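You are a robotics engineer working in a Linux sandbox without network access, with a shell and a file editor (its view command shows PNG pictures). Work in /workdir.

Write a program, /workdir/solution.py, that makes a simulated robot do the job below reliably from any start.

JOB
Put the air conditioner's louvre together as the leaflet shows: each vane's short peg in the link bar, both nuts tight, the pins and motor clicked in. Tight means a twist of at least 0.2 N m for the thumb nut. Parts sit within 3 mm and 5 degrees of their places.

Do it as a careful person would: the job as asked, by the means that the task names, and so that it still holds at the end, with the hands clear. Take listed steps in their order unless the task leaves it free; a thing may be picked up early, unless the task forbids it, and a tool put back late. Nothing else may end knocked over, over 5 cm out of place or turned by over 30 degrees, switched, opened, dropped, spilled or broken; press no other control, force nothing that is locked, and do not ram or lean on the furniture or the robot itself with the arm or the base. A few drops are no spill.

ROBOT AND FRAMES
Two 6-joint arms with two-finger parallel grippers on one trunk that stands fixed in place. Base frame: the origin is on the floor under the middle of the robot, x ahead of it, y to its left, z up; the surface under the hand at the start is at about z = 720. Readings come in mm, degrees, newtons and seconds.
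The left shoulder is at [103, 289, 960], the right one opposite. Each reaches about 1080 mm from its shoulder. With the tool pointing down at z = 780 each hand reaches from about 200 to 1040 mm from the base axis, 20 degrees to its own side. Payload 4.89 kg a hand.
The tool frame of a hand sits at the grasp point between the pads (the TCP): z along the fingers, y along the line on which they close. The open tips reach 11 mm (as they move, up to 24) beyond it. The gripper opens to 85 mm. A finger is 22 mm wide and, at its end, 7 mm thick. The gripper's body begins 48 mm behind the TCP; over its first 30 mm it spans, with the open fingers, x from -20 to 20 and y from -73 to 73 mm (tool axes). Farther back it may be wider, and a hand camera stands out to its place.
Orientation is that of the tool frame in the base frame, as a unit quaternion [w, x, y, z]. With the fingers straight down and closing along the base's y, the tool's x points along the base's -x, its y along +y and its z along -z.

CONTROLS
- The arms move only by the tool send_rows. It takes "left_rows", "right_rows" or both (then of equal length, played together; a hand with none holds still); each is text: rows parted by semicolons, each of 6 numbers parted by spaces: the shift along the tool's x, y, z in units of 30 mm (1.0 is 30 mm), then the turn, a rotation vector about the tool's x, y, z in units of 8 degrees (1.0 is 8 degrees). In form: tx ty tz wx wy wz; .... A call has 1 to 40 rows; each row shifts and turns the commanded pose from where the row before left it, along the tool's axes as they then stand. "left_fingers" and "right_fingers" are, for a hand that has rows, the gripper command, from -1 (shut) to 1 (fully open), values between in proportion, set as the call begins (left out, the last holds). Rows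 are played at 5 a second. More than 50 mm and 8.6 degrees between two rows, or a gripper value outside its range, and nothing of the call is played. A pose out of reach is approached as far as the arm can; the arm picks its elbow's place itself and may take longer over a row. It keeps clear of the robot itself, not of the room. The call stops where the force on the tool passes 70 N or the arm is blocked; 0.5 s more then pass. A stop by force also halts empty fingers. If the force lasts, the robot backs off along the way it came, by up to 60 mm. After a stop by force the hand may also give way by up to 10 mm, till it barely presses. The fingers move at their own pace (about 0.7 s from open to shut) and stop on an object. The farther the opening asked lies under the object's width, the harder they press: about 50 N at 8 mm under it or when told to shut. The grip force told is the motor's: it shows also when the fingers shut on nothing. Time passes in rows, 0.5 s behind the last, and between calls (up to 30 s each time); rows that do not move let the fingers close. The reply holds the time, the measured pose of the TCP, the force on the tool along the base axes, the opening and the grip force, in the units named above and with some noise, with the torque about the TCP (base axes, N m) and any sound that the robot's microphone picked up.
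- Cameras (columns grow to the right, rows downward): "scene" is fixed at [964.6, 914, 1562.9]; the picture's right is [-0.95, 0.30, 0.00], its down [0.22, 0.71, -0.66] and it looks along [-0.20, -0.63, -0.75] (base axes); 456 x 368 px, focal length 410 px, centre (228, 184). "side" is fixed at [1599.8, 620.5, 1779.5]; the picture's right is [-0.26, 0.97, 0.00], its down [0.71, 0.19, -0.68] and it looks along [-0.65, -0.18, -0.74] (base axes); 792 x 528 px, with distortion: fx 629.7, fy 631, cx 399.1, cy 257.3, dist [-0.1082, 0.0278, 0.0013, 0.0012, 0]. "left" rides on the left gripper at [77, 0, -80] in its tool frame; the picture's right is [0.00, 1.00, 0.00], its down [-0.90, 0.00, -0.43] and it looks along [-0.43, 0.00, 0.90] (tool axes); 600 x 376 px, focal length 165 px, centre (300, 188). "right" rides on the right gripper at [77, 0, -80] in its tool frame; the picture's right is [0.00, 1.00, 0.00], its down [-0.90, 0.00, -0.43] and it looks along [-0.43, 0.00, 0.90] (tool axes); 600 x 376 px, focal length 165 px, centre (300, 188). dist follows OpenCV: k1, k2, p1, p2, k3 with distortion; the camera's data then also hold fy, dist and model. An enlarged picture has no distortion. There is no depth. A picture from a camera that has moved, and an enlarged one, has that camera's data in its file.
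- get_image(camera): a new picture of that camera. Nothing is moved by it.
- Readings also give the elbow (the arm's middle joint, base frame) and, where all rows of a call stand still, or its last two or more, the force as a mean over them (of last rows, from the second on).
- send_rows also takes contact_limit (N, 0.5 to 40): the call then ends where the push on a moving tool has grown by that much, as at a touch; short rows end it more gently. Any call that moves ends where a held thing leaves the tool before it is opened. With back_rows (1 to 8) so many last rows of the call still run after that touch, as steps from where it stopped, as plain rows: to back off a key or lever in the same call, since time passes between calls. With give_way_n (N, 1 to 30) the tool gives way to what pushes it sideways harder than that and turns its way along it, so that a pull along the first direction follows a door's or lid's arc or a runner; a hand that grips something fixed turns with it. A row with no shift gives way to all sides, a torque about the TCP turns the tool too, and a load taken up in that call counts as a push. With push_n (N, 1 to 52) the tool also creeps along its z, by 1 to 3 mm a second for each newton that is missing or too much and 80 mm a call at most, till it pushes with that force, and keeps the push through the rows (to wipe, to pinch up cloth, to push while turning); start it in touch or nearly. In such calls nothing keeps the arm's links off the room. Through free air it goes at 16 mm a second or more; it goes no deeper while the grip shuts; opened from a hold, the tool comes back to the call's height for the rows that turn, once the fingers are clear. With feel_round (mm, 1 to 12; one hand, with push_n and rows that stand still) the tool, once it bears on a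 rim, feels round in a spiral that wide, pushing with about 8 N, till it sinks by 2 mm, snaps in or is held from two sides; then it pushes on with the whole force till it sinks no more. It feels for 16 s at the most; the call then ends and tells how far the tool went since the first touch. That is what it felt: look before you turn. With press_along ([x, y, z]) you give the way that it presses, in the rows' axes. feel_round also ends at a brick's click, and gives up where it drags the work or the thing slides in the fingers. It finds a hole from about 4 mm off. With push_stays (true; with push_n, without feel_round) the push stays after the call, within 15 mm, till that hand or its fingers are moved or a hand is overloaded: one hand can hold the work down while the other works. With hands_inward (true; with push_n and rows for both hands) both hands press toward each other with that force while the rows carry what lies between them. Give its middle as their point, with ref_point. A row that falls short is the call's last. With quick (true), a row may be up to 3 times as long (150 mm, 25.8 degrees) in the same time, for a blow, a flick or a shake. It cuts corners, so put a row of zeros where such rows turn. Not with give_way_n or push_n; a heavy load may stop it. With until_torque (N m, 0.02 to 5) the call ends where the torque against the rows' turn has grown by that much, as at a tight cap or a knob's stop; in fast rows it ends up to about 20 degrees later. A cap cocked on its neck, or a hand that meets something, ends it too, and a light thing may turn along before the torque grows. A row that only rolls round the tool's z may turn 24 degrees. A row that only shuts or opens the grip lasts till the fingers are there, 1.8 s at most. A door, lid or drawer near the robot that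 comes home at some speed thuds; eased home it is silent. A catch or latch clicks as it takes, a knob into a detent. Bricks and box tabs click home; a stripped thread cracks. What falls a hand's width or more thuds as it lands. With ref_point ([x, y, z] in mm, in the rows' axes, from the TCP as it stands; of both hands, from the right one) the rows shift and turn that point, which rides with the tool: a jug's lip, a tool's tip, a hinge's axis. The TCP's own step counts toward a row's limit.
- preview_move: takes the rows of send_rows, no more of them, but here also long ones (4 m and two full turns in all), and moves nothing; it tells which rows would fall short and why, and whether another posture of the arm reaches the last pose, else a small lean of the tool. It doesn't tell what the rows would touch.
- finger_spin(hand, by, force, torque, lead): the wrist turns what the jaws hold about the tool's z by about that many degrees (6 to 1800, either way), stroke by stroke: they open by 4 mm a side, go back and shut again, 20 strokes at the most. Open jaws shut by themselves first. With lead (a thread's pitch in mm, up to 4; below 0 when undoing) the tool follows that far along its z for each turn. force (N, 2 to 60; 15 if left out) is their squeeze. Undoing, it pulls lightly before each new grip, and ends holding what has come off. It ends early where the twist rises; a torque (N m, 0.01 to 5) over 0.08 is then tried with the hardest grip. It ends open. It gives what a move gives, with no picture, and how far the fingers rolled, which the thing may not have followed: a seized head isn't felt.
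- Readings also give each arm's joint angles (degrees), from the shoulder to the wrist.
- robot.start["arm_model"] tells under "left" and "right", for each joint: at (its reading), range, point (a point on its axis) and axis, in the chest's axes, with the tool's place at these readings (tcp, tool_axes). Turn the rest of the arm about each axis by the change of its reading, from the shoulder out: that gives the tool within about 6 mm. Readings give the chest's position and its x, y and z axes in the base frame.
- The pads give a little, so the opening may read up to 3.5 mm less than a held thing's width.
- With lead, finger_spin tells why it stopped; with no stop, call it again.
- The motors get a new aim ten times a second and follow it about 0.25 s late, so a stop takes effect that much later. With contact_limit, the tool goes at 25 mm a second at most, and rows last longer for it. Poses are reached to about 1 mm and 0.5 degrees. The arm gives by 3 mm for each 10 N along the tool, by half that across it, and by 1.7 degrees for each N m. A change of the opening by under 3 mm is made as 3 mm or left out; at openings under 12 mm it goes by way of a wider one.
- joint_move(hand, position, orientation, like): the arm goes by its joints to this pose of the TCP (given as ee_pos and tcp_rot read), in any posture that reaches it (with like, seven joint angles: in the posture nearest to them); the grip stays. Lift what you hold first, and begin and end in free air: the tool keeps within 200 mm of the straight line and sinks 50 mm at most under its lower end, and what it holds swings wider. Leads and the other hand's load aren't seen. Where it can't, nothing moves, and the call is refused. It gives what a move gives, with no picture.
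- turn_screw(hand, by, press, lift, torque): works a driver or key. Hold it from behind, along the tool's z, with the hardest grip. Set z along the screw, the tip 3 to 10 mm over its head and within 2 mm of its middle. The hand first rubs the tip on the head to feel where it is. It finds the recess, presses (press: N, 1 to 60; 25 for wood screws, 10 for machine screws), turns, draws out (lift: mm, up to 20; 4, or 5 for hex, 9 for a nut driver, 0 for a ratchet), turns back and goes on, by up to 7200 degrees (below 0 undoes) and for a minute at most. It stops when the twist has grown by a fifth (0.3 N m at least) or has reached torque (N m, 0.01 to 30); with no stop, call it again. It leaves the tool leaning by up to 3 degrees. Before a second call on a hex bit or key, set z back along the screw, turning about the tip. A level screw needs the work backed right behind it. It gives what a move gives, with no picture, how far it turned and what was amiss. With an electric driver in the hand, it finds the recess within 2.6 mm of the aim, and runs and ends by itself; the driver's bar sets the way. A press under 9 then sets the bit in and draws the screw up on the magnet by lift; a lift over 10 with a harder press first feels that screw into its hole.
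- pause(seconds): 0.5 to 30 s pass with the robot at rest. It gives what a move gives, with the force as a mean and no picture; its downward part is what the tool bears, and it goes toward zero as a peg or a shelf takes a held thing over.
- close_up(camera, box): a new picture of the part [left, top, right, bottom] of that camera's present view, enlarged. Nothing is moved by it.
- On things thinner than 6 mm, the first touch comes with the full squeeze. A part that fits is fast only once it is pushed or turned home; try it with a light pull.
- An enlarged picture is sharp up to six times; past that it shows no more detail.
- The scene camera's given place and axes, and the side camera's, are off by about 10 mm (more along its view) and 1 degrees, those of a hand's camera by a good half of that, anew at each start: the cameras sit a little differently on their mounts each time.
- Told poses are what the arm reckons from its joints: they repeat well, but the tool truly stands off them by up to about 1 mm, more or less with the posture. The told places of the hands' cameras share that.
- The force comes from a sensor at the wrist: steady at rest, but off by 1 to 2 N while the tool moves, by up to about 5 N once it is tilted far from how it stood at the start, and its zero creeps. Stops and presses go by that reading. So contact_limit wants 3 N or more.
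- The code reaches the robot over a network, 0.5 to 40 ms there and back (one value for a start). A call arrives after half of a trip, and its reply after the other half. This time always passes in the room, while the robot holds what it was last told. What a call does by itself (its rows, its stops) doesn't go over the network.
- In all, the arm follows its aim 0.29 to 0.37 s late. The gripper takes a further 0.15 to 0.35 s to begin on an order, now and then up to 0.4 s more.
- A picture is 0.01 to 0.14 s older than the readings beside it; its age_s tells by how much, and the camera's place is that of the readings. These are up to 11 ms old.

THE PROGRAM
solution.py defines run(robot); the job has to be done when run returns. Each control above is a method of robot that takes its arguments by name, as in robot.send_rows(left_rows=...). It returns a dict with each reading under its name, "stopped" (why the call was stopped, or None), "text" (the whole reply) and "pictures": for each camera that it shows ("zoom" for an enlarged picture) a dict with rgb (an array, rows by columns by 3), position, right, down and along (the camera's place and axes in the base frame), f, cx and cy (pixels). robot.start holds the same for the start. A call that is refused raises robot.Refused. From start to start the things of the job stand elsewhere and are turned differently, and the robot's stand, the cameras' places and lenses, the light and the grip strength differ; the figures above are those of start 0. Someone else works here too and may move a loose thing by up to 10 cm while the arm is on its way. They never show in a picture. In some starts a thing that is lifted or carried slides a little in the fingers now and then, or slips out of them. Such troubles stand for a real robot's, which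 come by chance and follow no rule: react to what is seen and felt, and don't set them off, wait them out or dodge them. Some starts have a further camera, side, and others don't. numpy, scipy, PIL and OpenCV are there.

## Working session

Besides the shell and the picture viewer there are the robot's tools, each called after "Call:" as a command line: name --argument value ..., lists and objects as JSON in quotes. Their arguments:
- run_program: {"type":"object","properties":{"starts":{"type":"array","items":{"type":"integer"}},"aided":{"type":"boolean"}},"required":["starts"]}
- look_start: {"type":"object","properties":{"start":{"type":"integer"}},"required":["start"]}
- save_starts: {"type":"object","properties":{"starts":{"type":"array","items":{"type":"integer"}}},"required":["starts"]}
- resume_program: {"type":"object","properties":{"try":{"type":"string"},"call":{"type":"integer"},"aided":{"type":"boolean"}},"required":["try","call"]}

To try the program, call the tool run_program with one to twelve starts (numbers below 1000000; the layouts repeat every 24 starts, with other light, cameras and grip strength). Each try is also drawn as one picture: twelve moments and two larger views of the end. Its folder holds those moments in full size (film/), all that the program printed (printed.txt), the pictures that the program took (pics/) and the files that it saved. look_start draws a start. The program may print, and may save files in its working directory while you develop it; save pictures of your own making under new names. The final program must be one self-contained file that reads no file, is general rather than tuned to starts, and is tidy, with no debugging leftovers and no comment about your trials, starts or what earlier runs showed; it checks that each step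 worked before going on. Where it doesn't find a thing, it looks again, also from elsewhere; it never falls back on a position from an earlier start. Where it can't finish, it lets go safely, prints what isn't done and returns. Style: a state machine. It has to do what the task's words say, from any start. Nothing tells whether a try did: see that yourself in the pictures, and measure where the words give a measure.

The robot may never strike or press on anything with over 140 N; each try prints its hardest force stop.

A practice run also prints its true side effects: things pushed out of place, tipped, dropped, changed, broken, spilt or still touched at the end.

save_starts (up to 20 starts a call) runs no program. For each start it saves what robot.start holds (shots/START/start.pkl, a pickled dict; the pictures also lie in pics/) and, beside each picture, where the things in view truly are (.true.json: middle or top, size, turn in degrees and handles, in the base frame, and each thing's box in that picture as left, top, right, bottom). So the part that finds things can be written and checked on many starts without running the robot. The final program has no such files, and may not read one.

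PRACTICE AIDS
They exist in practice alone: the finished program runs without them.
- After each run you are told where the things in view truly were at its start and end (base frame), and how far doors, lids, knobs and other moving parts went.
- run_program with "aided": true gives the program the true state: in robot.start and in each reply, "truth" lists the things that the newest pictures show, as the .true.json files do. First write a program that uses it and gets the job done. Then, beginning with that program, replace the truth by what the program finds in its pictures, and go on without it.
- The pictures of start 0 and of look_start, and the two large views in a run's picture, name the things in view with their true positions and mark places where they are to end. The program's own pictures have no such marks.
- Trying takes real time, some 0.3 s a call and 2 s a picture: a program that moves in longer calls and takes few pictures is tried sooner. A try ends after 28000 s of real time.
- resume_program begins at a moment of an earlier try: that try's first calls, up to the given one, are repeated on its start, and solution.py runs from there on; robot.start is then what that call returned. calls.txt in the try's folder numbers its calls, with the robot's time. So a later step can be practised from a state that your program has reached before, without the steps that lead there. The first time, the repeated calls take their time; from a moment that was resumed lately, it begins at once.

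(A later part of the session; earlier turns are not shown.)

```bash
cd /workdir && cat src/45_grasps* src/50_planning* src/55_cell*
```

```text
# ---------------------------------------------------------------- ways to hold a part

class Grip:
    """A stretch of a part that the pads can close on.

    It runs from low to high along the z axis of the pose at, and is gripped across that pose's y axis,
    or from any side if it is round. The cost tells how much less sure it is than the part's best grip."""

    def __init__(self, low, high, width, is_round=True, cost=0.0, at=Pose()):
        self.low, self.high, self.width, self.is_round, self.cost, self.at = low, high, width, is_round, cost, at


def end_to_end(low, high):
    """The grip on both ends of a round part that reaches from low to high along its z axis."""
    return Grip(-1, 1, high - low, False, 10, Pose([0, 0, (low + high) / 2], turn(EX, 90)))


ON_BLADE = Pose([0, sum(BLADE) / 2, 0])
BLADE_WIDTH = BLADE[1] - BLADE[0]
LENGTHWISE = turn(EY, 90)

# The first grip of each part is the one by which it is fitted.
GRIPS = {
    VANE: [Grip(84, 111, BLADE_WIDTH, False, 4, ON_BLADE), Grip(111, 122, 14.9), Grip(-13.7, 0, 6.8, cost=4),
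           Grip(12, 37, BLADE_WIDTH, False, 2, ON_BLADE), Grip(44, 69, BLADE_WIDTH, False, 3, ON_BLADE)],
    PIN: [Grip(0, 12, 14.0), Grip(-16.5, 0, 5.8), end_to_end(-SHANK, 12)],
    MOTOR: [Grip(0, 19, 28.0), Grip(-16.5, 0, 5.8, cost=2), end_to_end(-SHANK, 19)],
    NUT: [Grip(8, 20, 27.4), Grip(0, 8, 15.8), end_to_end(0, 20)],
    LINK: [Grip(4, 17.5, 41.6, False, 0, Pose(R=turn(EZ, 90))),
           *(Grip(x - 12, x + 12, 12.0, False, 8, Pose([0, 0, -3], LENGTHWISE)) for x in (-50, 50))],
    RAIL: [Grip(x - 12, x + 12, 34.0, False, abs(x) / 5, Pose([0, 0, 6], LENGTHWISE)) for x in (0, -40, 40)],
}
MARGINS = (6.5, 3.5, 2.0)   # how far from the part each open finger passes: with room, and in tight places
BACK_OFF = 50.0             # the straight way to and from a grasp
STEEPEST_LEAN = 55.0


class Grasp:
    """The tool's pose in the frame of a part that it holds by one of its grips."""

    def __init__(self, grip, pose, cost=0.0):
        self.grip, self.width, self.pose, self.cost = grip, grip.width, pose, cost

    tips = property(lambda self: self.pose(fingertip(self.width) * EZ))

    def flipped(self):
        return Grasp(self.grip, self.pose @ Pose(R=turn(EZ, 180)), self.cost)

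    def fits(self, kind):
        """Whether the pads touch the part only where they are meant to."""
        return gap_to_shapes(hand_balls(self.width + 1.2, 1.5), [(kind.shape, self.pose.inverse())], 1) > 0.1


@functools.lru_cache(None)
def pad_places(grip, slant):
    """Where the tool can stand when it is slant degrees off the grip's axis: its axes, and places and costs, best first."""
    axes = turn(EY, slant) @ np.diag([-1.0, 1, -1])
    middle, length = (grip.low + grip.high) / 2 * EZ, grip.high - grip.low
    line = np.outer(np.linspace(-0.5, 0.5, 21) * length, axes[2])
    deepest = length / 2 - 1.7 if slant % 180 == 0 else 14
    offsets = grid(np.arange(-13.5, 14, 1.5), [0], np.arange(deepest, -6, -1.0))        # of the middle of the tips
    on_pad = line - offsets[:, None]
    inside = np.minimum(PAD_WIDTH / 2 - np.abs(on_pad[..., 0]), -on_pad[..., 2])
    shares = np.clip((inside - 1) / 3, 0, 1).mean(1)
    costs = grip.cost + 14 * (1 - shares) + 0.1 * np.abs(offsets[:, 0]) + 0.15 * np.abs(offsets[:, 2] - 9)
    order = [i for i in np.argsort(costs) if shares[i] > 0.25]
    return axes, middle + (offsets[order] - fingertip(grip.width) * EZ) @ axes.T, costs[order]


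@functools.lru_cache(None)
def finger_ends(width):
    """A few points round the ends of the fingers, shut to that width and just open: a quick stand-in for them."""
    shut, open_ = (fingertip(opening) for opening in (width, width + 2 * MARGINS[-1]))
    along, side = np.linspace(-1, 1, 4) * PAD_WIDTH / 2, width / 2 + MARGINS[-1]
    points = np.vstack([grid(along, [width / 2], [shut], [0]), grid(along, [side + PAD_THICKNESS], [open_, open_ - 6], [0]),
                        grid([-6, 6], [side + 13], [open_ - 7, open_ - 13], [0])])
    return np.vstack([points, points * [1, -1, 1, 1]])


def grasps_on(kind, grip, slant, side, bodies=(), extra=0.0):
    """The grasps with that slant and from that side of the grip's axis (degrees round it), best first.

    The ends of the fingers keep clear of the bodies, whose poses are given in the part's frame."""
    at = grip.at @ Pose(R=turn(EZ, side))
    axes, places, costs = pad_places(grip, slant)
    axes, places = at.R @ axes, at(places)
    ends = placed(finger_ends(grip.width), Pose(R=axes)) + np.pad(places, ((0, 0), (0, 1)))[:, None]
    clear = gaps_to_shapes(ends.reshape(-1, 4), bodies, 1).reshape(ends.shape[:2]).min(1, initial=1) > 0.5
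    grasps = (Grasp(grip, Pose(place, axes), cost + extra) for place, cost in zip(places[clear], costs[clear]))
    return (grasp for grasp in grasps if grasp.fits(kind))


@functools.lru_cache(None)
def standard_grasps(kind):
    """A choice of grasps for a part in free air, best first."""
    grasps = []
    for grip, slant in itertools.product(GRIPS[kind], (0, 45, 90, 135, 180)):
        for side in range(0, 360 if slant % 180 else 180, 30 if grip.is_round else 180):
            grasp = next(grasps_on(kind, grip, slant, side), None)
            grasps += [grasp, grasp.flipped()] if grasp and grasp.cost < grip.cost + 10 else []
    return sorted(grasps, key=lambda grasp: grasp.cost)


def is_for_fitting(kind, grasp):
    """Whether the tool holds the part from straight above, by its first grip."""
    return grasp.grip is GRIPS[kind][0] and angle_between(grasp.pose.z, -EZ) < 12


def pick_grasps(thing, bodies):
    """For each way for the tool to come from above, the best few grasps between the bodies."""
    bodies = [(shape, thing.pose.inverse() @ pose) for shape, pose in bodies]
    for grip in GRIPS[thing.kind]:
        up = (thing.pose @ grip.at).R[2]
        sides = (0, 180)
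        if grip.is_round:
            sides = bearing(up) + (np.arange(0, 360, 15) if abs(up[2]) > 0.85 else np.array([0, -12, 12, -25, 25]))
        for slant, side in itertools.product(range(0, 181, 15), sides):
            axes = thing.pose.R @ grip.at.R @ turn(EZ, side) @ turn(EY, slant)
            lean, roll = angle_between(axes[:, 2], EZ), abs(angle_between(axes[:, 1], EZ) - 90)
            if lean < STEEPEST_LEAN and (slant % 180 or (side - sides[0]) % 360 < 179):
                grasps = grasps_on(thing.kind, grip, slant, side, bodies, 0.12 * lean + 0.2 * roll)
                grasps = list(itertools.islice(grasps, 12))
                yield from [grasps] if grasps else []


def hands_gap(giving, taking):
    """The least gap between two hands while one takes a part from the other."""
    gaps = []
    for moving, still in ((taking, giving), (giving, taking)):
        body = [(hand_shape(round(still.width)), still.pose)]
        width = round(moving.width)
        for opening, back in ((width, 0), *((width + 2 * MARGINS[0], back) for back in (0, 20, BACK_OFF))):
            gaps.append(gap_to_shapes(placed(hand_balls(opening), moving.pose.shifted(-back * moving.pose.z)), body, 10))
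            if gaps[-1] < 0:
                return gaps[-1]
    return min(gaps)


def next_grasps(kind, grasp, passes, lasts):
    """The grasps by which the other hand can take the part over, so that so many passes end in one of the lasts."""
    for least, most in ((4, np.inf), (1.5, 4)):
        for taking in standard_grasps(kind) if passes > 1 and lasts else lasts:
            if least < hands_gap(grasp, taking) <= most:
                if passes == 1 or any(next_grasps(kind, taking, passes - 1, lasts)):
                    yield taking


# ---------------------------------------------------------------- ways through the room

ROOM = 25.0     # the gap that is kept on the way


def sweep(arm, start, end):
    """Joint angles from start to end, a row apart."""
    if np.abs(end - start).max() < 0.01:
        return []
    poses = [arm.posture(joints)[0] for joints in np.linspace(start, end, 7)]
    pace = max((np.array(a.gap_to(b)) / [ROW_SHIFT, ROW_TURN]).max() for a, b in zip(poses, poses[1:]))
    return list(np.linspace(start, end, int(6.2 * pace) + 2)[1:])


def route(arm, end, clearance):
    """Tool poses that lead to these joint angles, over what stands in the way; None if there is no way."""
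    start, raising = arm.joints, np.array([0, -1, 0, -1, 0, 0])
    needed = min(ROOM, clearance(start) - 2, clearance(end) - 2)
    for first, last in sorted(itertools.product((0, 4, 9, 16, 26), repeat=2), key=sum):
        stops = [start, start + first * raising, end + last * raising, end]
        if all(JOINT_RANGES[3, 0] - 5 < stop[3] for stop in stops):
            way = [joints for a, b in zip(stops, stops[1:]) for joints in sweep(arm, a, b)]
            if all(clearance(joints) >= needed for joints in way):
                return [arm.posture(joints)[0] for joints in way]
    return None


# ---------------------------------------------------------------- the work place

RASTER = ((420, -280), (720, -260), (420, 60), (720, 100), (990, 200), (1000, 560), (720, 470), (440, 420))
PARKED = np.array([-28.0, -19.0, 127.0, 108.0, 90.0])
FURNITURE = Shape(grain=500)
FURNITURE.solid([0, -1500, TABLE - 100], [2000, 1500, TABLE])
FURNITURE.solid([540, -1500, 1410], [2000, 1500, 1500])
BACKGROUND = Shape(grain=100)       # the room that is left to the leaflet, behind the trays
for depth, height in ((60, 110), (110, 200), (160, 270)):
    BACKGROUND.solid([depth, -420, 0], [600, 420, height])


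class Cell:
    """The two arms, and what they know of the things on the table."""

    def __init__(self, robot):
        readings = dict(robot.start)
        self.arms = Arm(robot, "left", readings), Arm(robot, "right", readings)
        self.frame, self.trays = None, []
        self.is_frame_lost = False
        self.parts = []             # the loose parts on the table
        self.steps_done = 0
        self.frame_shift = np.zeros(3)      # how far the robot has slid the frame
        self.surroundings = [(FURNITURE, Pose())]
        self.surveys = 0
        self.tried = []             # poses of the tool that have not worked

    def other(self, arm):
        return self.arms[arm is self.arms[0]]

    def nearest_arm(self, place):
        return min(self.arms, key=lambda arm: np.linalg.norm(place - arm.base))

    def all_of(self, kind):
        return [part for part in self.parts if part.kind is kind]

    def missing(self, kind):
        """How many parts of that kind have to be lying on the table."""
        return [step[0] for step in LEAFLET[self.steps_done:]].count(kind) - [arm.load for arm in self.arms].count(kind)

    def screens(self):
        return [self.frame.body] if self.frame else []

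    def bodies(self, without=None):
        things = [thing for thing in (self.frame, *self.trays, *self.parts) if thing and thing is not without]
        return [thing.body for thing in things] + self.surroundings

    def tick_off(self):
        self.steps_done += 1
        self.frame.kind = frame_after(self.steps_done)

    def tries_near(self, tool):
        """How many failed tries were much like this pose of the tool; one from another side counts for a third."""
        return sum(1 if angle_between(tool.z, other.z) < 10 and abs(tool.y @ other.y) > 0.95 else 1 / 3
                   for other in self.tried if np.linalg.norm(tool.p - other.p) < 20)

    # moving

    def clearance(self, arm, joints, alone=False):
        balls = arm.balls(joints)
        gap = gap_to_shapes(balls, self.bodies())
        other = self.other(arm)
        return gap if alone else min(gap, gap_between(balls, other.balls(other.joints)))

    def go(self, arm, joints, width=None):
        way = route(arm, joints, functools.partial(self.clearance, arm))
        if way is None:
            raise Setback(f"the {arm.name} arm has no clear way")
        stopped = arm.follow(way, 1 if way else 4, width=width)
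        if stopped or arm.pose.gap_to(arm.posture(joints)[0])[0] > 8:
            raise Setback(f"the {arm.name} arm did not arrive: {stopped or 'it fell short'}")

    def park(self, arm):
        if np.abs(arm.joints[:5] - PARKED).max() > 3:
            self.go(arm, np.r_[PARKED, np.clip(arm.joints[5], -160, 160)])

    def travel(self, arm, pose, width=None):
        """Takes the tool to that pose, after getting an empty other hand out of the way."""
        joints = arm.solve(pose)
        if joints is None:
            raise Setback(f"the {arm.name} arm does not reach")
        if self.other(arm).load is None:
            self.park(self.other(arm))
        self.go(arm, joints, width)

    # looking

    def vantage(self, arm, target, distance, earlier=None):
        """A tool pose from which the camera sees the target: from above, or 30 degrees off an earlier view."""
        options = []
        for lean, camera_bearing in itertools.product((-25, -12, 0, 12, 25, 38), range(self.surveys * 7 % 20, 360, 20)):
            pose = viewpoint(target, camera_bearing, distance, lean, 16)
            joints, eye = arm.solve(pose), pose(CAMERA_MOUNT.p)
            if joints is not None:
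                cost = abs(lean)
                if earlier:
                    cost = 0.3 * cost + abs(angle_between(eye - target, earlier.camera.p - target) - 30)
                cost += 30 * any(shape.hides(at.local(eye), at.local(target[None] + 30 * EZ), 12)[0]
                                 for shape, at in self.screens())
                options.append((cost + 0.06 * np.abs(joints - arm.joints).max(), joints, pose))
        for _, joints, pose in sorted(options, key=lambda option: option[0]):
            if self.clearance(arm, joints, alone=True) > ROOM:
                return pose
        raise Setback("there is no place to look from")

    def view_of(self, arm, target, radius, distance, earlier=None):
        self.travel(arm, self.vantage(arm, target, distance, earlier))
        camera = arm.pose @ arm.mount
        return arm.look_at(target + radius * np.array([camera.y, -camera.y]), self.screens())

    def pair_of_views(self, target, radius, distance):
        arm = self.nearest_arm(target)
        first = self.view_of(arm, target, radius, distance)
        return [first, self.view_of(arm, target, radius, distance, first)]

    def find_frame(self):
        """Looks for the frame round the place where it was."""
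        self.surveys += 1
        views = self.pair_of_views(self.frame.middle, 240, 400)
        for view in views:
            view.screens[1:] = []
        frame = shoved(self.frame, views)
        if frame.support < DOUBTFUL:
            raise Setback("the frame is not in sight")
        self.frame, self.is_frame_lost = frame, False

    def survey(self):
        """Looks over the whole table, each time from other places."""
        side = -1 if self.surveys % 3 == 2 and not self.frame else 1
        places = [np.array([x, side * y, PLAN_LEVEL]) + 45 * heading(140 * self.surveys) * min(self.surveys, 1)
                  for x, y in RASTER]
        self.surveys += 1
        self.take_stock([self.view_of(self.nearest_arm(place), place, 225, 400) for place in places], [720, 130 * side])

    def take_stock(self, views, middle, size=(1000, 1250)):
        """Finds the frame, the trays and the loose parts in views of the whole table."""
        for view in views:
            view.screens[1:] = []
        kinds = frame_after(self.steps_done), PARTS_TRAY, VANE_TRAY
        found = guesses(dict.fromkeys(kinds[bool(self.frame):], 5), plan_view(views, middle, size, 2.5), views)
        if self.frame:
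            found += [shoved(self.frame, views), *(refit(tray.kind, tray.pose, views) for tray in self.trays)]
        surest = {thing.kind: thing for thing in reversed(distinct(found, views))}
        if len(surest) < len(kinds):
            raise Setback("the frame and its two trays are not all in sight")
        self.frame, *self.trays = (surest[kind] for kind in kinds)
        self.is_frame_lost, self.surroundings[1:] = False, [(BACKGROUND, self.far_side())]
        for view in views:
            view.screens[1:] = self.screens()
        kinds = {kind: 4 * self.missing(kind) + 4 for kind in PARTS if self.missing(kind)}
        found = guesses(kinds, plan_view(views, middle, size, 1.5), views)
        self.note(distinct(found + [refit(part.kind, part.pose, views) for part in self.parts], views))

    def far_side(self):
        """A pose on the line behind the trays, with x pointing away from the robot."""
        trays = [tray.pose for tray in self.trays]
        middle = (trays[0].p + trays[1].p) / 2
        away = unit(sum(tray.x * np.sign(tray.x @ middle) for tray in trays))
        depth = max((tray.p - middle) @ away for tray in trays) + TRAY_LENGTH / 2
        return Pose(middle + depth * away, axes_from(EZ, np.cross(EZ, away)))

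    def note(self, parts):
        """Takes the surest of these as the parts on the table, no more of each kind than there are."""
        self.parts = [part for kind in PARTS for part in [part for part in parts if part.kind is kind][:self.missing(kind)]]

    def inspect(self, target):
        """Looks closely at a place from two sides; gives the parts that are seen whole there."""
        views = self.pair_of_views(target, 100, 270)

        def shown(thing):
            places = thing.pose(evenly(thing.kind.shape.balls[:, :3], 30))
            return min(view.shows(places, thing.body).mean() for view in views)

        for thing in (self.frame, *self.trays):
            if shown(thing) > 0.25:
                again = refit(thing.kind, thing.pose, views)
                thing.pose = again.pose if again.support > DOUBTFUL else thing.pose
        kinds = {kind: 2 * self.missing(kind) + 2 for kind in PARTS if self.missing(kind)}
        found = [part for view in views for part in guesses(kinds, plan_view([view], target, [280, 280], 0.8), views)]
        found += [refit(part.kind, part.pose, views) for part in self.parts if shown(part) > 0.3]
        whole = [part for part in found if shown(part) > 0.7]
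        for part in found:
            part.support *= 1 if part in whole else 0.7
        self.note(distinct(found + [part for part in self.parts if shown(part) <= 0.7], views))
        return [part for part in whole if part in self.parts]
```

```bash
cd /workdir && cat src/60_plans* src/70_job*
```

```text
# ---------------------------------------------------------------- choosing grasps

CLEAR_OF_FRAME = {LINK: 160, VANE: 160, RAIL: 45, NUT: 35, PIN: 45, MOTOR: 45}       # heights over a part's place


def seats(arm, kind, grasp, target):
    """The poses, all alike to the target, in which this arm can fit the part with this grasp."""
    if not is_for_fitting(kind, grasp):
        return []
    spins = [0] if kind is VANE else np.array([0, 180]) + (90 - bearing(grasp.pose.y)) * (kind in ROUND)
    poses = [target @ Pose(R=turn(EZ, spin)) for spin in spins]
    return [pose for pose in poses if arm.reaches(pose @ grasp.pose, CLEAR_OF_FRAME[kind] * EZ)]


def fitting_grasps(arm, kind, target):
    return [grasp for grasp in standard_grasps(kind) if seats(arm, kind, grasp, target)]


class Pick:
    """How a thing is to be picked up."""

    def __init__(self, thing, arm, grasp, opening, cost):
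        self.thing, self.arm, self.grasp, self.opening, self.cost = thing, arm, grasp, opening, cost


def is_covered(cell, thing):
    balls = placed(thing.kind.shape.balls, thing.pose)
    others = [other.body for other in cell.parts if other is not thing]
    return any(gap_to_shapes(balls + [0, 0, rise, 0], others, 1) < -0.5 for rise in (6, 9, 12, 15, 18, 24))


def room_for_fingers(tool, width, bodies):
    """What the lack of room between the bodies costs, and the opening with which the fingers get in best."""
    options = [(np.inf, 0)]
    for margin in MARGINS:
        opening = round(width + 2 * margin)
        balls = placed(np.vstack([hand_balls(opening), hand_balls(round(width))]), tool)
        below = gap_to_shapes(balls, bodies, 2)
        if below > 0.5:
            beside = gap_to_shapes(balls + [0, 0, 2.5, 0], bodies, 3)
            options.append((4 * (3 - beside) + 2 * (2 - below) + 20 / margin - 3, opening))
    return min(options)


def roomiest(thing, arm, grasps, bodies):
    """The best pick by one of these grasps, which all have the same direction; None if none has room."""
    best = None
    for grasp in grasps:
        if best and grasp.cost >= best.cost:
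            break
        lack, opening = room_for_fingers(thing.pose @ grasp.pose, grasp.width, bodies)
        if grasp.cost + lack < (best.cost if best else np.inf):
            best = Pick(thing, arm, grasp, opening, grasp.cost + lack)
    return best


def has_way_in(arm, tool, opening, bodies):
    """Whether the arm can go straight to this pose of the tool, along the fingers."""
    return (arm.reaches(tool, -BACK_OFF * tool.z) and gap_to_shapes(arm.posture(arm.solve(tool))[1], bodies, 20) > 15
            and all(gap_to_shapes(placed(hand_balls(opening), tool.shifted(-back * tool.z)), bodies, 1) > 0.5
                    for back in (8, 16, 30, BACK_OFF)))


def best_pick(cell, things, target):
    """The surest way to pick up one of these things for that target, or with no target just to move it.

    Gives None if there is no way."""
    kind, options = things[0].kind, []
    lasts = {arm: fitting_grasps(arm, kind, target) if target else [] for arm in cell.arms}
    for thing in things:
        burden = 25 * is_covered(cell, thing) + 60 * max(0.85 - thing.support, 0)
        for grasps, flip, arm in itertools.product(pick_grasps(thing, cell.bodies(thing)), (False, True), cell.arms):
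            grasps = [grasp.flipped() for grasp in grasps] if flip else grasps
            tool = thing.pose @ grasps[0].pose
            tries = cell.tries_near(tool)
            if tries < 2 and arm.reaches(tool, -BACK_OFF * tool.z):
                ready = not target or seats(arm, kind, grasps[0], target)
                for passes in [0] if ready else [n for n, fitter in ((1, cell.other(arm)), (2, arm)) if lasts[fitter]]:
                    cost = burden + 7 * passes + 15 * tries + 0.02 * np.linalg.norm(tool.p - arm.base)
                    options.append((cost + grasps[0].cost, cost, thing, arm, grasps, passes))
    picks = []
    for least, cost, thing, arm, grasps, passes in sorted(options, key=lambda option: option[0]):
        if picks and (least >= min(pick.cost for pick in picks) or len(picks) > 9):
            break
        bodies, fitter = cell.bodies(without=thing), cell.other(arm) if passes == 1 else arm
        pick = roomiest(thing, arm, grasps, bodies)
        if (pick and has_way_in(arm, thing.pose @ pick.grasp.pose, pick.opening, bodies)
                and (not passes or any(next_grasps(kind, pick.grasp, passes, lasts[fitter])))):
            pick.cost += cost
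            picks.append(pick)
    return min(picks, key=lambda pick: pick.cost, default=None)


def station(cell, giver, taking):
    """The pose, low over a tray, at which the giver can hand its load to the other hand; None if there is none."""
    grasps = {giver: giver.grasp, cell.other(giver): taking}
    left, right = (grasps[arm].pose for arm in cell.arms)
    axes = axes_from(left.z - right.z, left.z + right.z + 0.2 * left.x)
    middle, bodies = (left.p + right.p) / 2, cell.bodies()
    tray = cell.trays[0].pose.p
    inward = unit(np.array([600, 0, TABLE]) - tray)
    options = grid((0, 70, 140, 240, -70), (0, -70, 70), (90, 120, 150, 190, 240), (0, -20, 20, -40, 40),
                   (0, -20, 20), range(-180, 180, 30))
    for along, aside, height, swing, slope, roll in options[np.argsort(np.abs(options) @ [.15, .3, .3, .25, .3, .1])]:
        rotation = axes_from(turn(heading(swing), slope) @ heading(swing - 90), -EZ) @ turn(EZ, roll) @ axes.T
        pose = Pose(tray + along * inward + aside * np.cross(EZ, inward) + height * EZ - rotation @ middle, rotation)
        groups = []
        for arm, grasp in grasps.items():
            tool = pose @ grasp.pose
            if not arm.reaches(tool, -BACK_OFF * tool.z):
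                break
            balls = arm.balls(arm.solve(tool))
            if height_over_table(balls) < 55 or gap_to_shapes(balls, bodies, 30) < ROOM:
                break
            groups.append((balls, arm.posture(arm.solve(tool))[1]))
        else:
            if min(gap_between(groups[0][0], groups[1][1]), gap_between(groups[0][1], groups[1][0])) > 30:
                return pose
    return None


def next_pass(cell, giver, target):
    """The grasp by which the other hand takes the load on its way to the target, and the load's pose meanwhile.

    Gives None if the load cannot be passed on as it is held."""
    for passes, fitter in ((1, cell.other(giver)), (2, giver)):
        lasts = fitting_grasps(fitter, giver.load, target)
        for taking in itertools.islice(next_grasps(giver.load, giver.grasp, passes, lasts), 4):
            pose = station(cell, giver, taking)
            if pose:
                return taking, pose
    return None


# ---------------------------------------------------------------- making room

EASY_REACH = 800.0          # from an arm's base, level
STRADDLE = 10               # the opening with which the fingertips ride on a thing


def crowding(kind, pose, bodies, margin=16):
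    """The share of the floor under and round a lying thing that the bodies take up."""
    balls = placed(evenly(kind.shape.balls, 16), pose)
    ring = np.array([heading(angle)[:2] for angle in range(0, 360, 45)])
    spots = np.vstack([balls[:, :2], *((ball[:2] + ring * (ball[3] + margin * share)) for ball in balls for share in (0.4, 1))])
    layers = [np.column_stack([spots, np.tile([TABLE + height, radius], (len(spots), 1))]) for height, radius in ((8, 3), (18, 6))]
    return np.mean(gaps_to_shapes(np.vstack(layers), bodies, 1) < 0)


def remoteness(cell, place):
    return max(np.linalg.norm((place - cell.nearest_arm(place).base)[:2]) - EASY_REACH, 0)


def in_the_way(cell, kind, target):
    """The loose parts that lie where a part of that kind has to go in."""
    bodies = [(kind.shape, target.shifted(rise * EZ)) for rise in (0, 15, 30)]
    return [part for part in cell.parts if gap_to_shapes(placed(part.kind.shape.balls, part.pose), bodies, 10) < 8]


def resting_place(cell, arm):
    """The tool's pose for laying its load down as flat as can be, on a free part of a tray."""
    kind, held, bodies = arm.load, arm.grasp.pose.inverse(), cell.bodies()
    stances = []
    for pitch in range(-40, 41, 10):
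        tool = pointing_down([0, 0, 0], 0) @ Pose(R=turn(EY, pitch))
        load = placed(kind.shape.balls, tool @ held)
        bottom = height_over_table(np.vstack([load, placed(hand_balls(round(arm.width)), tool)])) + TABLE
        stances.append((load[:, 2].mean() - bottom + abs(pitch) / 20, tool.shifted(-np.r_[load[:, :2].mean(0), bottom])))
    stance = min(stances, key=lambda entry: entry[0])[1]
    spots = [tray.pose(spot) for tray in cell.trays for spot in grid(range(-125, 126, 25), range(-90, 91, 30), [5])]
    options = []
    for spot, yaw in itertools.product(spots, range(0, 360, 30)):
        tool = Pose(spot, turn(EZ, yaw)) @ stance
        if arm.reaches(tool, BACK_OFF * EZ):
            cost = 1000 * crowding(kind, tool @ held, bodies) + remoteness(cell, spot) + 50 * cell.tries_near(tool)
            options.append((cost + 0.05 * np.linalg.norm(tool.p - arm.pose.p), tool))
    for _, tool in sorted(options, key=lambda option: option[0]):
        if gap_to_shapes(arm.balls(arm.solve(tool), round(arm.width) + 10) + [0, 0, 3, 0], bodies, 3) > 2:
            return tool
    raise Setback(f"there is no room to put the {kind.name} down")


def riding_poses(cell, thing):
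    """Arms and poses of their tools at which the fingertips just touch the top of the thing."""
    grip = GRIPS[thing.kind][0]
    if thing.kind in ROUND:
        spots = [thing.pose((grip.low + grip.high) / 2 * EZ)]
    else:
        spots = [thing.middle + along * thing.pose.R[:, 2 * (thing.kind is VANE)] for along in (0, -35, 35)]
    for lean, spot, arm in itertools.product((0, 15, 30, 42), spots, cell.arms):
        outward = bearing(spot - arm.base)
        for facing in (outward, outward + 180) if lean else bearing(thing.pose.z) + np.array([0, 180]):
            tool = Pose(R=turn(heading(outward - 90), lean)) @ pointing_down([0, 0, 0], facing)
            tips = placed(finger_ends(STRADDLE), tool)
            lowest = tips[tips[:, 2] < tips[:, 2].min() + 1, :3].mean(0)
            for height in np.arange(30, -10, -1.0):
                pose = tool.shifted(spot + height * EZ - lowest)
                if gap_to_shapes(placed(hand_balls(STRADDLE), pose), [thing.body], 1) < 0.3:
                    yield from [(arm, pose, lean)] if arm.reaches(pose, BACK_OFF * EZ) else []
                    break


def best_drag(cell, thing):
    """How the fingertips can best drag a thing that no hand gets hold of: the arm, the tool's pose and the shift."""
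    bodies, balls = cell.bodies(without=thing), placed(thing.kind.shape.balls, thing.pose) + [0, 0, 2, 0]
    needed = min(gap_to_shapes(balls, bodies, 1), 0) - 0.7
    step, moves = 2.5 if thing.kind in ROUND else 10.0, []
    for direction in map(heading, range(0, 360, 15)):
        for shift in np.outer(np.arange(1, 9) * step, direction):
            if gap_to_shapes(balls + [*shift, 0], bodies, 1) < needed:
                break
            off_trays = min(np.abs(tray.pose.local(thing.middle + shift)[:2] * [1 / TRAY_LENGTH, 1 / TRAY_WIDTH]).max()
                            for tray in cell.trays) - 0.5
            moves.append((200 * crowding(thing.kind, thing.pose.shifted(shift), bodies, 12) + 150 * max(off_trays, 0)
                          + 0.5 * remoteness(cell, thing.middle + shift) + 0.05 * np.linalg.norm(shift), shift))
    options = [(cost + 0.3 * lean + 40 * cell.tries_near(pose.shifted(shift)), arm, pose, shift)
               for arm, pose, lean in riding_poses(cell, thing) for cost, shift in moves if np.linalg.norm(shift) > 2.5 * step]
    for _, arm, pose, shift in sorted(options, key=lambda option: option[0]):
        if arm.reaches(pose.shifted(shift), BACK_OFF * EZ) and all(
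                gap_to_shapes(placed(hand_balls(STRADDLE), pose.shifted(share * shift)), bodies, 2) > 1
                for share in np.linspace(0, 1, 5)):
            return arm, pose, shift
    return None


def is_within_reach(cell, frame):
    """Whether all the parts that are left could be fitted if the frame had this pose."""
    return all(any(seats(arm, kind, grasp, (frame @ place).shifted(12 * unit((frame.p - arm.base) * [1, 1, 0])))
                   for arm in cell.arms for grasp in standard_grasps(kind)) for kind, place in LEAFLET[cell.steps_done:])


def frame_shift(cell):
    """The shortest shift that brings the frame within reach, past the other things if that can be."""
    frame, options = cell.frame.pose, []
    balls, bodies = placed(frame_after(0).shape.balls, frame) + [0, 0, 2, -1], cell.bodies(without=cell.frame)
    for swing in (0, -15, 15, -30, 30, -45, 45):
        direction, hits = heading(bearing(cell.nearest_arm(frame.p).base - frame.p) + swing), 0
        for distance in range(10, 150, 10):
            hits += gap_to_shapes(balls + [*(distance * direction), 0], bodies, 1) < 0
            if is_within_reach(cell, frame.shifted((distance - 10) * direction)):
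                options.append((distance + 50 * hits, distance * direction))
                break
    if not options:
        raise Setback("the frame is out of reach")
    return min(options, key=lambda option: option[0])[1]


# ---------------------------------------------------------------- the job

PATIENCE = 14       # setbacks and detours that one step of the leaflet may take


class Job:
    """The assembly as a state machine: each state is a method that gives the next state, or None at the end."""

    def __init__(self, robot):
        self.robot, self.cell = robot, Cell(robot)
        self.wanted, self.pick = [], None       # the parts of which one is to be picked up next, and how
        self.to_fit = True                      # whether it is to be fitted, or only moved
        self.inserted, self.securings = False, 0    # how far the part of this step has come
        self.is_tight = False
        self.offset = None                      # its pose from its place
        self.troubles = self.fumbles = 0        # in this step, and with the part now in hand

    step = property(lambda self: LEAFLET[self.cell.steps_done])
    holder = property(lambda self: next((arm for arm in self.cell.arms if arm.load), None))

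    def run(self):
        state = self.calibrate
        while state:
            try:
                state = state()
            except (Setback, self.robot.Refused) as trouble:
                print(f"Setback: {trouble}")
                self.troubles += 1
                state = self.recover
            if state and self.troubles >= PATIENCE:
                state = self.give_up()

    def calibrate(self):
        for arm in self.cell.arms:
            if not arm.is_calibrated:
                arm.grip(OPEN)
                arm.calibrate()
        return self.survey

    def survey(self):
        self.cell.survey()
        return self.plan

    def plan(self):
        """Decides what the next step of the leaflet calls for."""
        cell = self.cell
        if cell.steps_done == len(LEAFLET):
            return self.finish
        if self.inserted:
            return self.check
        if not is_within_reach(cell, cell.frame.pose):
            return self.fetch_frame
        kind, place = self.step
        self.wanted = in_the_way(cell, kind, cell.frame.pose @ place)[:1] or cell.all_of(kind)
        if not self.wanted:
            raise Setback(f"no {kind.name} is in sight")
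        return self.choose

    def fetch_frame(self):
        self.troubles += 1
        slide_frame(self.cell, frame_shift(self.cell))
        return self.plan

    def choose(self):
        """Looks closely at the wanted parts till there is one that can be picked up."""
        cell, kind, seen = self.cell, self.wanted[0].kind, []
        target = cell.frame.pose @ self.step[1] if kind is self.step[0] else None
        for thing in sorted(self.wanted, key=lambda thing: 200 * is_covered(cell, thing) - 300 * thing.support
                            + np.linalg.norm(thing.middle - cell.nearest_arm(thing.middle).base)):
            if all(np.linalg.norm(thing.middle - part.middle) > 15 for part in seen):
                parts = [part for part in cell.inspect(thing.middle) if part.kind is kind
                         and any(np.linalg.norm(part.middle - other.middle) < 40 for other in self.wanted)]
                self.pick, self.to_fit = parts and best_pick(cell, parts, target), bool(target)
                if self.pick:
                    return self.take
                seen += parts
        self.wanted = sorted((part for part in seen if part in cell.parts), key=lambda part: -part.support)
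        if not self.wanted:
            raise Setback(f"the {kind.name} is not where it was seen")
        return self.make_room

    def make_room(self):
        """Moves a part that cannot be picked up for fitting as it lies."""
        self.troubles += 1
        self.pick, self.to_fit = best_pick(self.cell, self.wanted, None), False
        if self.pick:
            return self.take
        for part in self.wanted:
            plan = best_drag(self.cell, part)
            if plan:
                drag(self.cell, *plan)
                part.pose = part.pose.shifted(plan[2])
                return self.plan
        raise Setback(f"no hand gets at the {self.wanted[0].kind.name}")

    def take(self):
        self.fumbles = 0
        pick_up(self.cell, self.pick)
        return self.carry

    def carry(self):
        """Passes the part from hand to hand till it is held for fitting."""
        arm = self.holder
        if not self.to_fit or self.fumbles > 3:
            lay_down(self.cell, arm)
            return self.plan
        target = self.cell.frame.pose @ self.step[1]
        if seats(arm, arm.load, arm.grasp, target):
            return self.fit
        self.fumbles += 0.5
        self.to_fit = hand_over(self.cell, arm, target)
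        self.troubles += not self.to_fit
        return self.carry

    def fit(self):
        for arm in self.cell.arms:
            arm.has_heard_snap = False
        insert(self.cell, self.holder, self.step[1])
        self.inserted, self.securings, self.is_tight = True, 0, False
        return self.check

    def check(self):
        """Measures where the part sits in the frame."""
        cell, (kind, place) = self.cell, self.step
        self.offset = measure_fitted(cell, kind, place)
        if self.offset is None:
            self.inserted = False
            raise Setback(f"the {kind.name} is not seen in its place")
        is_seated = (self.offset.p[2] < 2 and np.linalg.norm(self.offset.p[:2]) < 2.2
                     and (kind in ROUND or Pose().gap_to(self.offset)[1] < 5))
        if kind is NUT and not (is_seated and self.is_tight):
            return self.screw_down
        if kind in (PIN, MOTOR) and self.securings < 3:
            if not (is_seated and self.securings and any(arm.has_heard_snap for arm in cell.arms)):
                return self.click_in
        if not is_seated:
            self.inserted = False
            cell.parts.append(Thing(kind, cell.frame.pose @ place @ self.offset))
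            raise Setback(f"the {kind.name} does not sit right")
        cell.tick_off()
        cell.tried, self.inserted, self.troubles = [], False, 0
        print(f"Done: {kind.name} ({cell.steps_done} of {len(LEAFLET)})")
        return self.plan

    def screw_down(self):
        self.troubles += 3 * bool(self.securings)
        self.securings += 1
        tighten(self.cell, self.step[1], self.offset)
        self.is_tight = True
        return self.check

    def click_in(self):
        self.securings += 1
        press_home(self.cell, *self.step, self.offset)
        return self.check

    def recover(self):
        """Gets both hands clear, and goes on with what is still in them."""
        cell = self.cell
        for arm in sorted(cell.arms, key=lambda arm: bool(arm.load)):
            if not arm.is_holding:
                arm.load = None
            back_out(cell, arm)
        if cell.is_frame_lost and self.troubles % 3:
            cell.find_frame()
        if self.holder:
            self.fumbles += 1
            return self.carry
        known = cell.frame and not cell.is_frame_lost and (cell.steps_done == len(LEAFLET) or self.inserted
                                or len(cell.all_of(self.step[0])) == cell.missing(self.step[0]))
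        return self.plan if known and self.troubles % 3 else self.survey

    def finish(self):
        if np.linalg.norm(self.cell.frame_shift) > 25:
            slide_frame(self.cell, -self.cell.frame_shift)
        for arm in self.cell.arms:
            self.cell.park(arm)
        print("The louvre is together.")

    def give_up(self):
        cell = self.cell
        for arm in cell.arms:
            for action in (back_out, lay_down, Cell.park):
                try:
                    if arm.load or action is not lay_down:
                        action(cell, arm)
                except (Setback, self.robot.Refused) as trouble:
                    print(f"Setback: {trouble}")
        print("Not done:", ", ".join(kind.name for kind, _ in LEAFLET[cell.steps_done:]) or "clearing away")


def run(robot):
    Job(robot).run()
```

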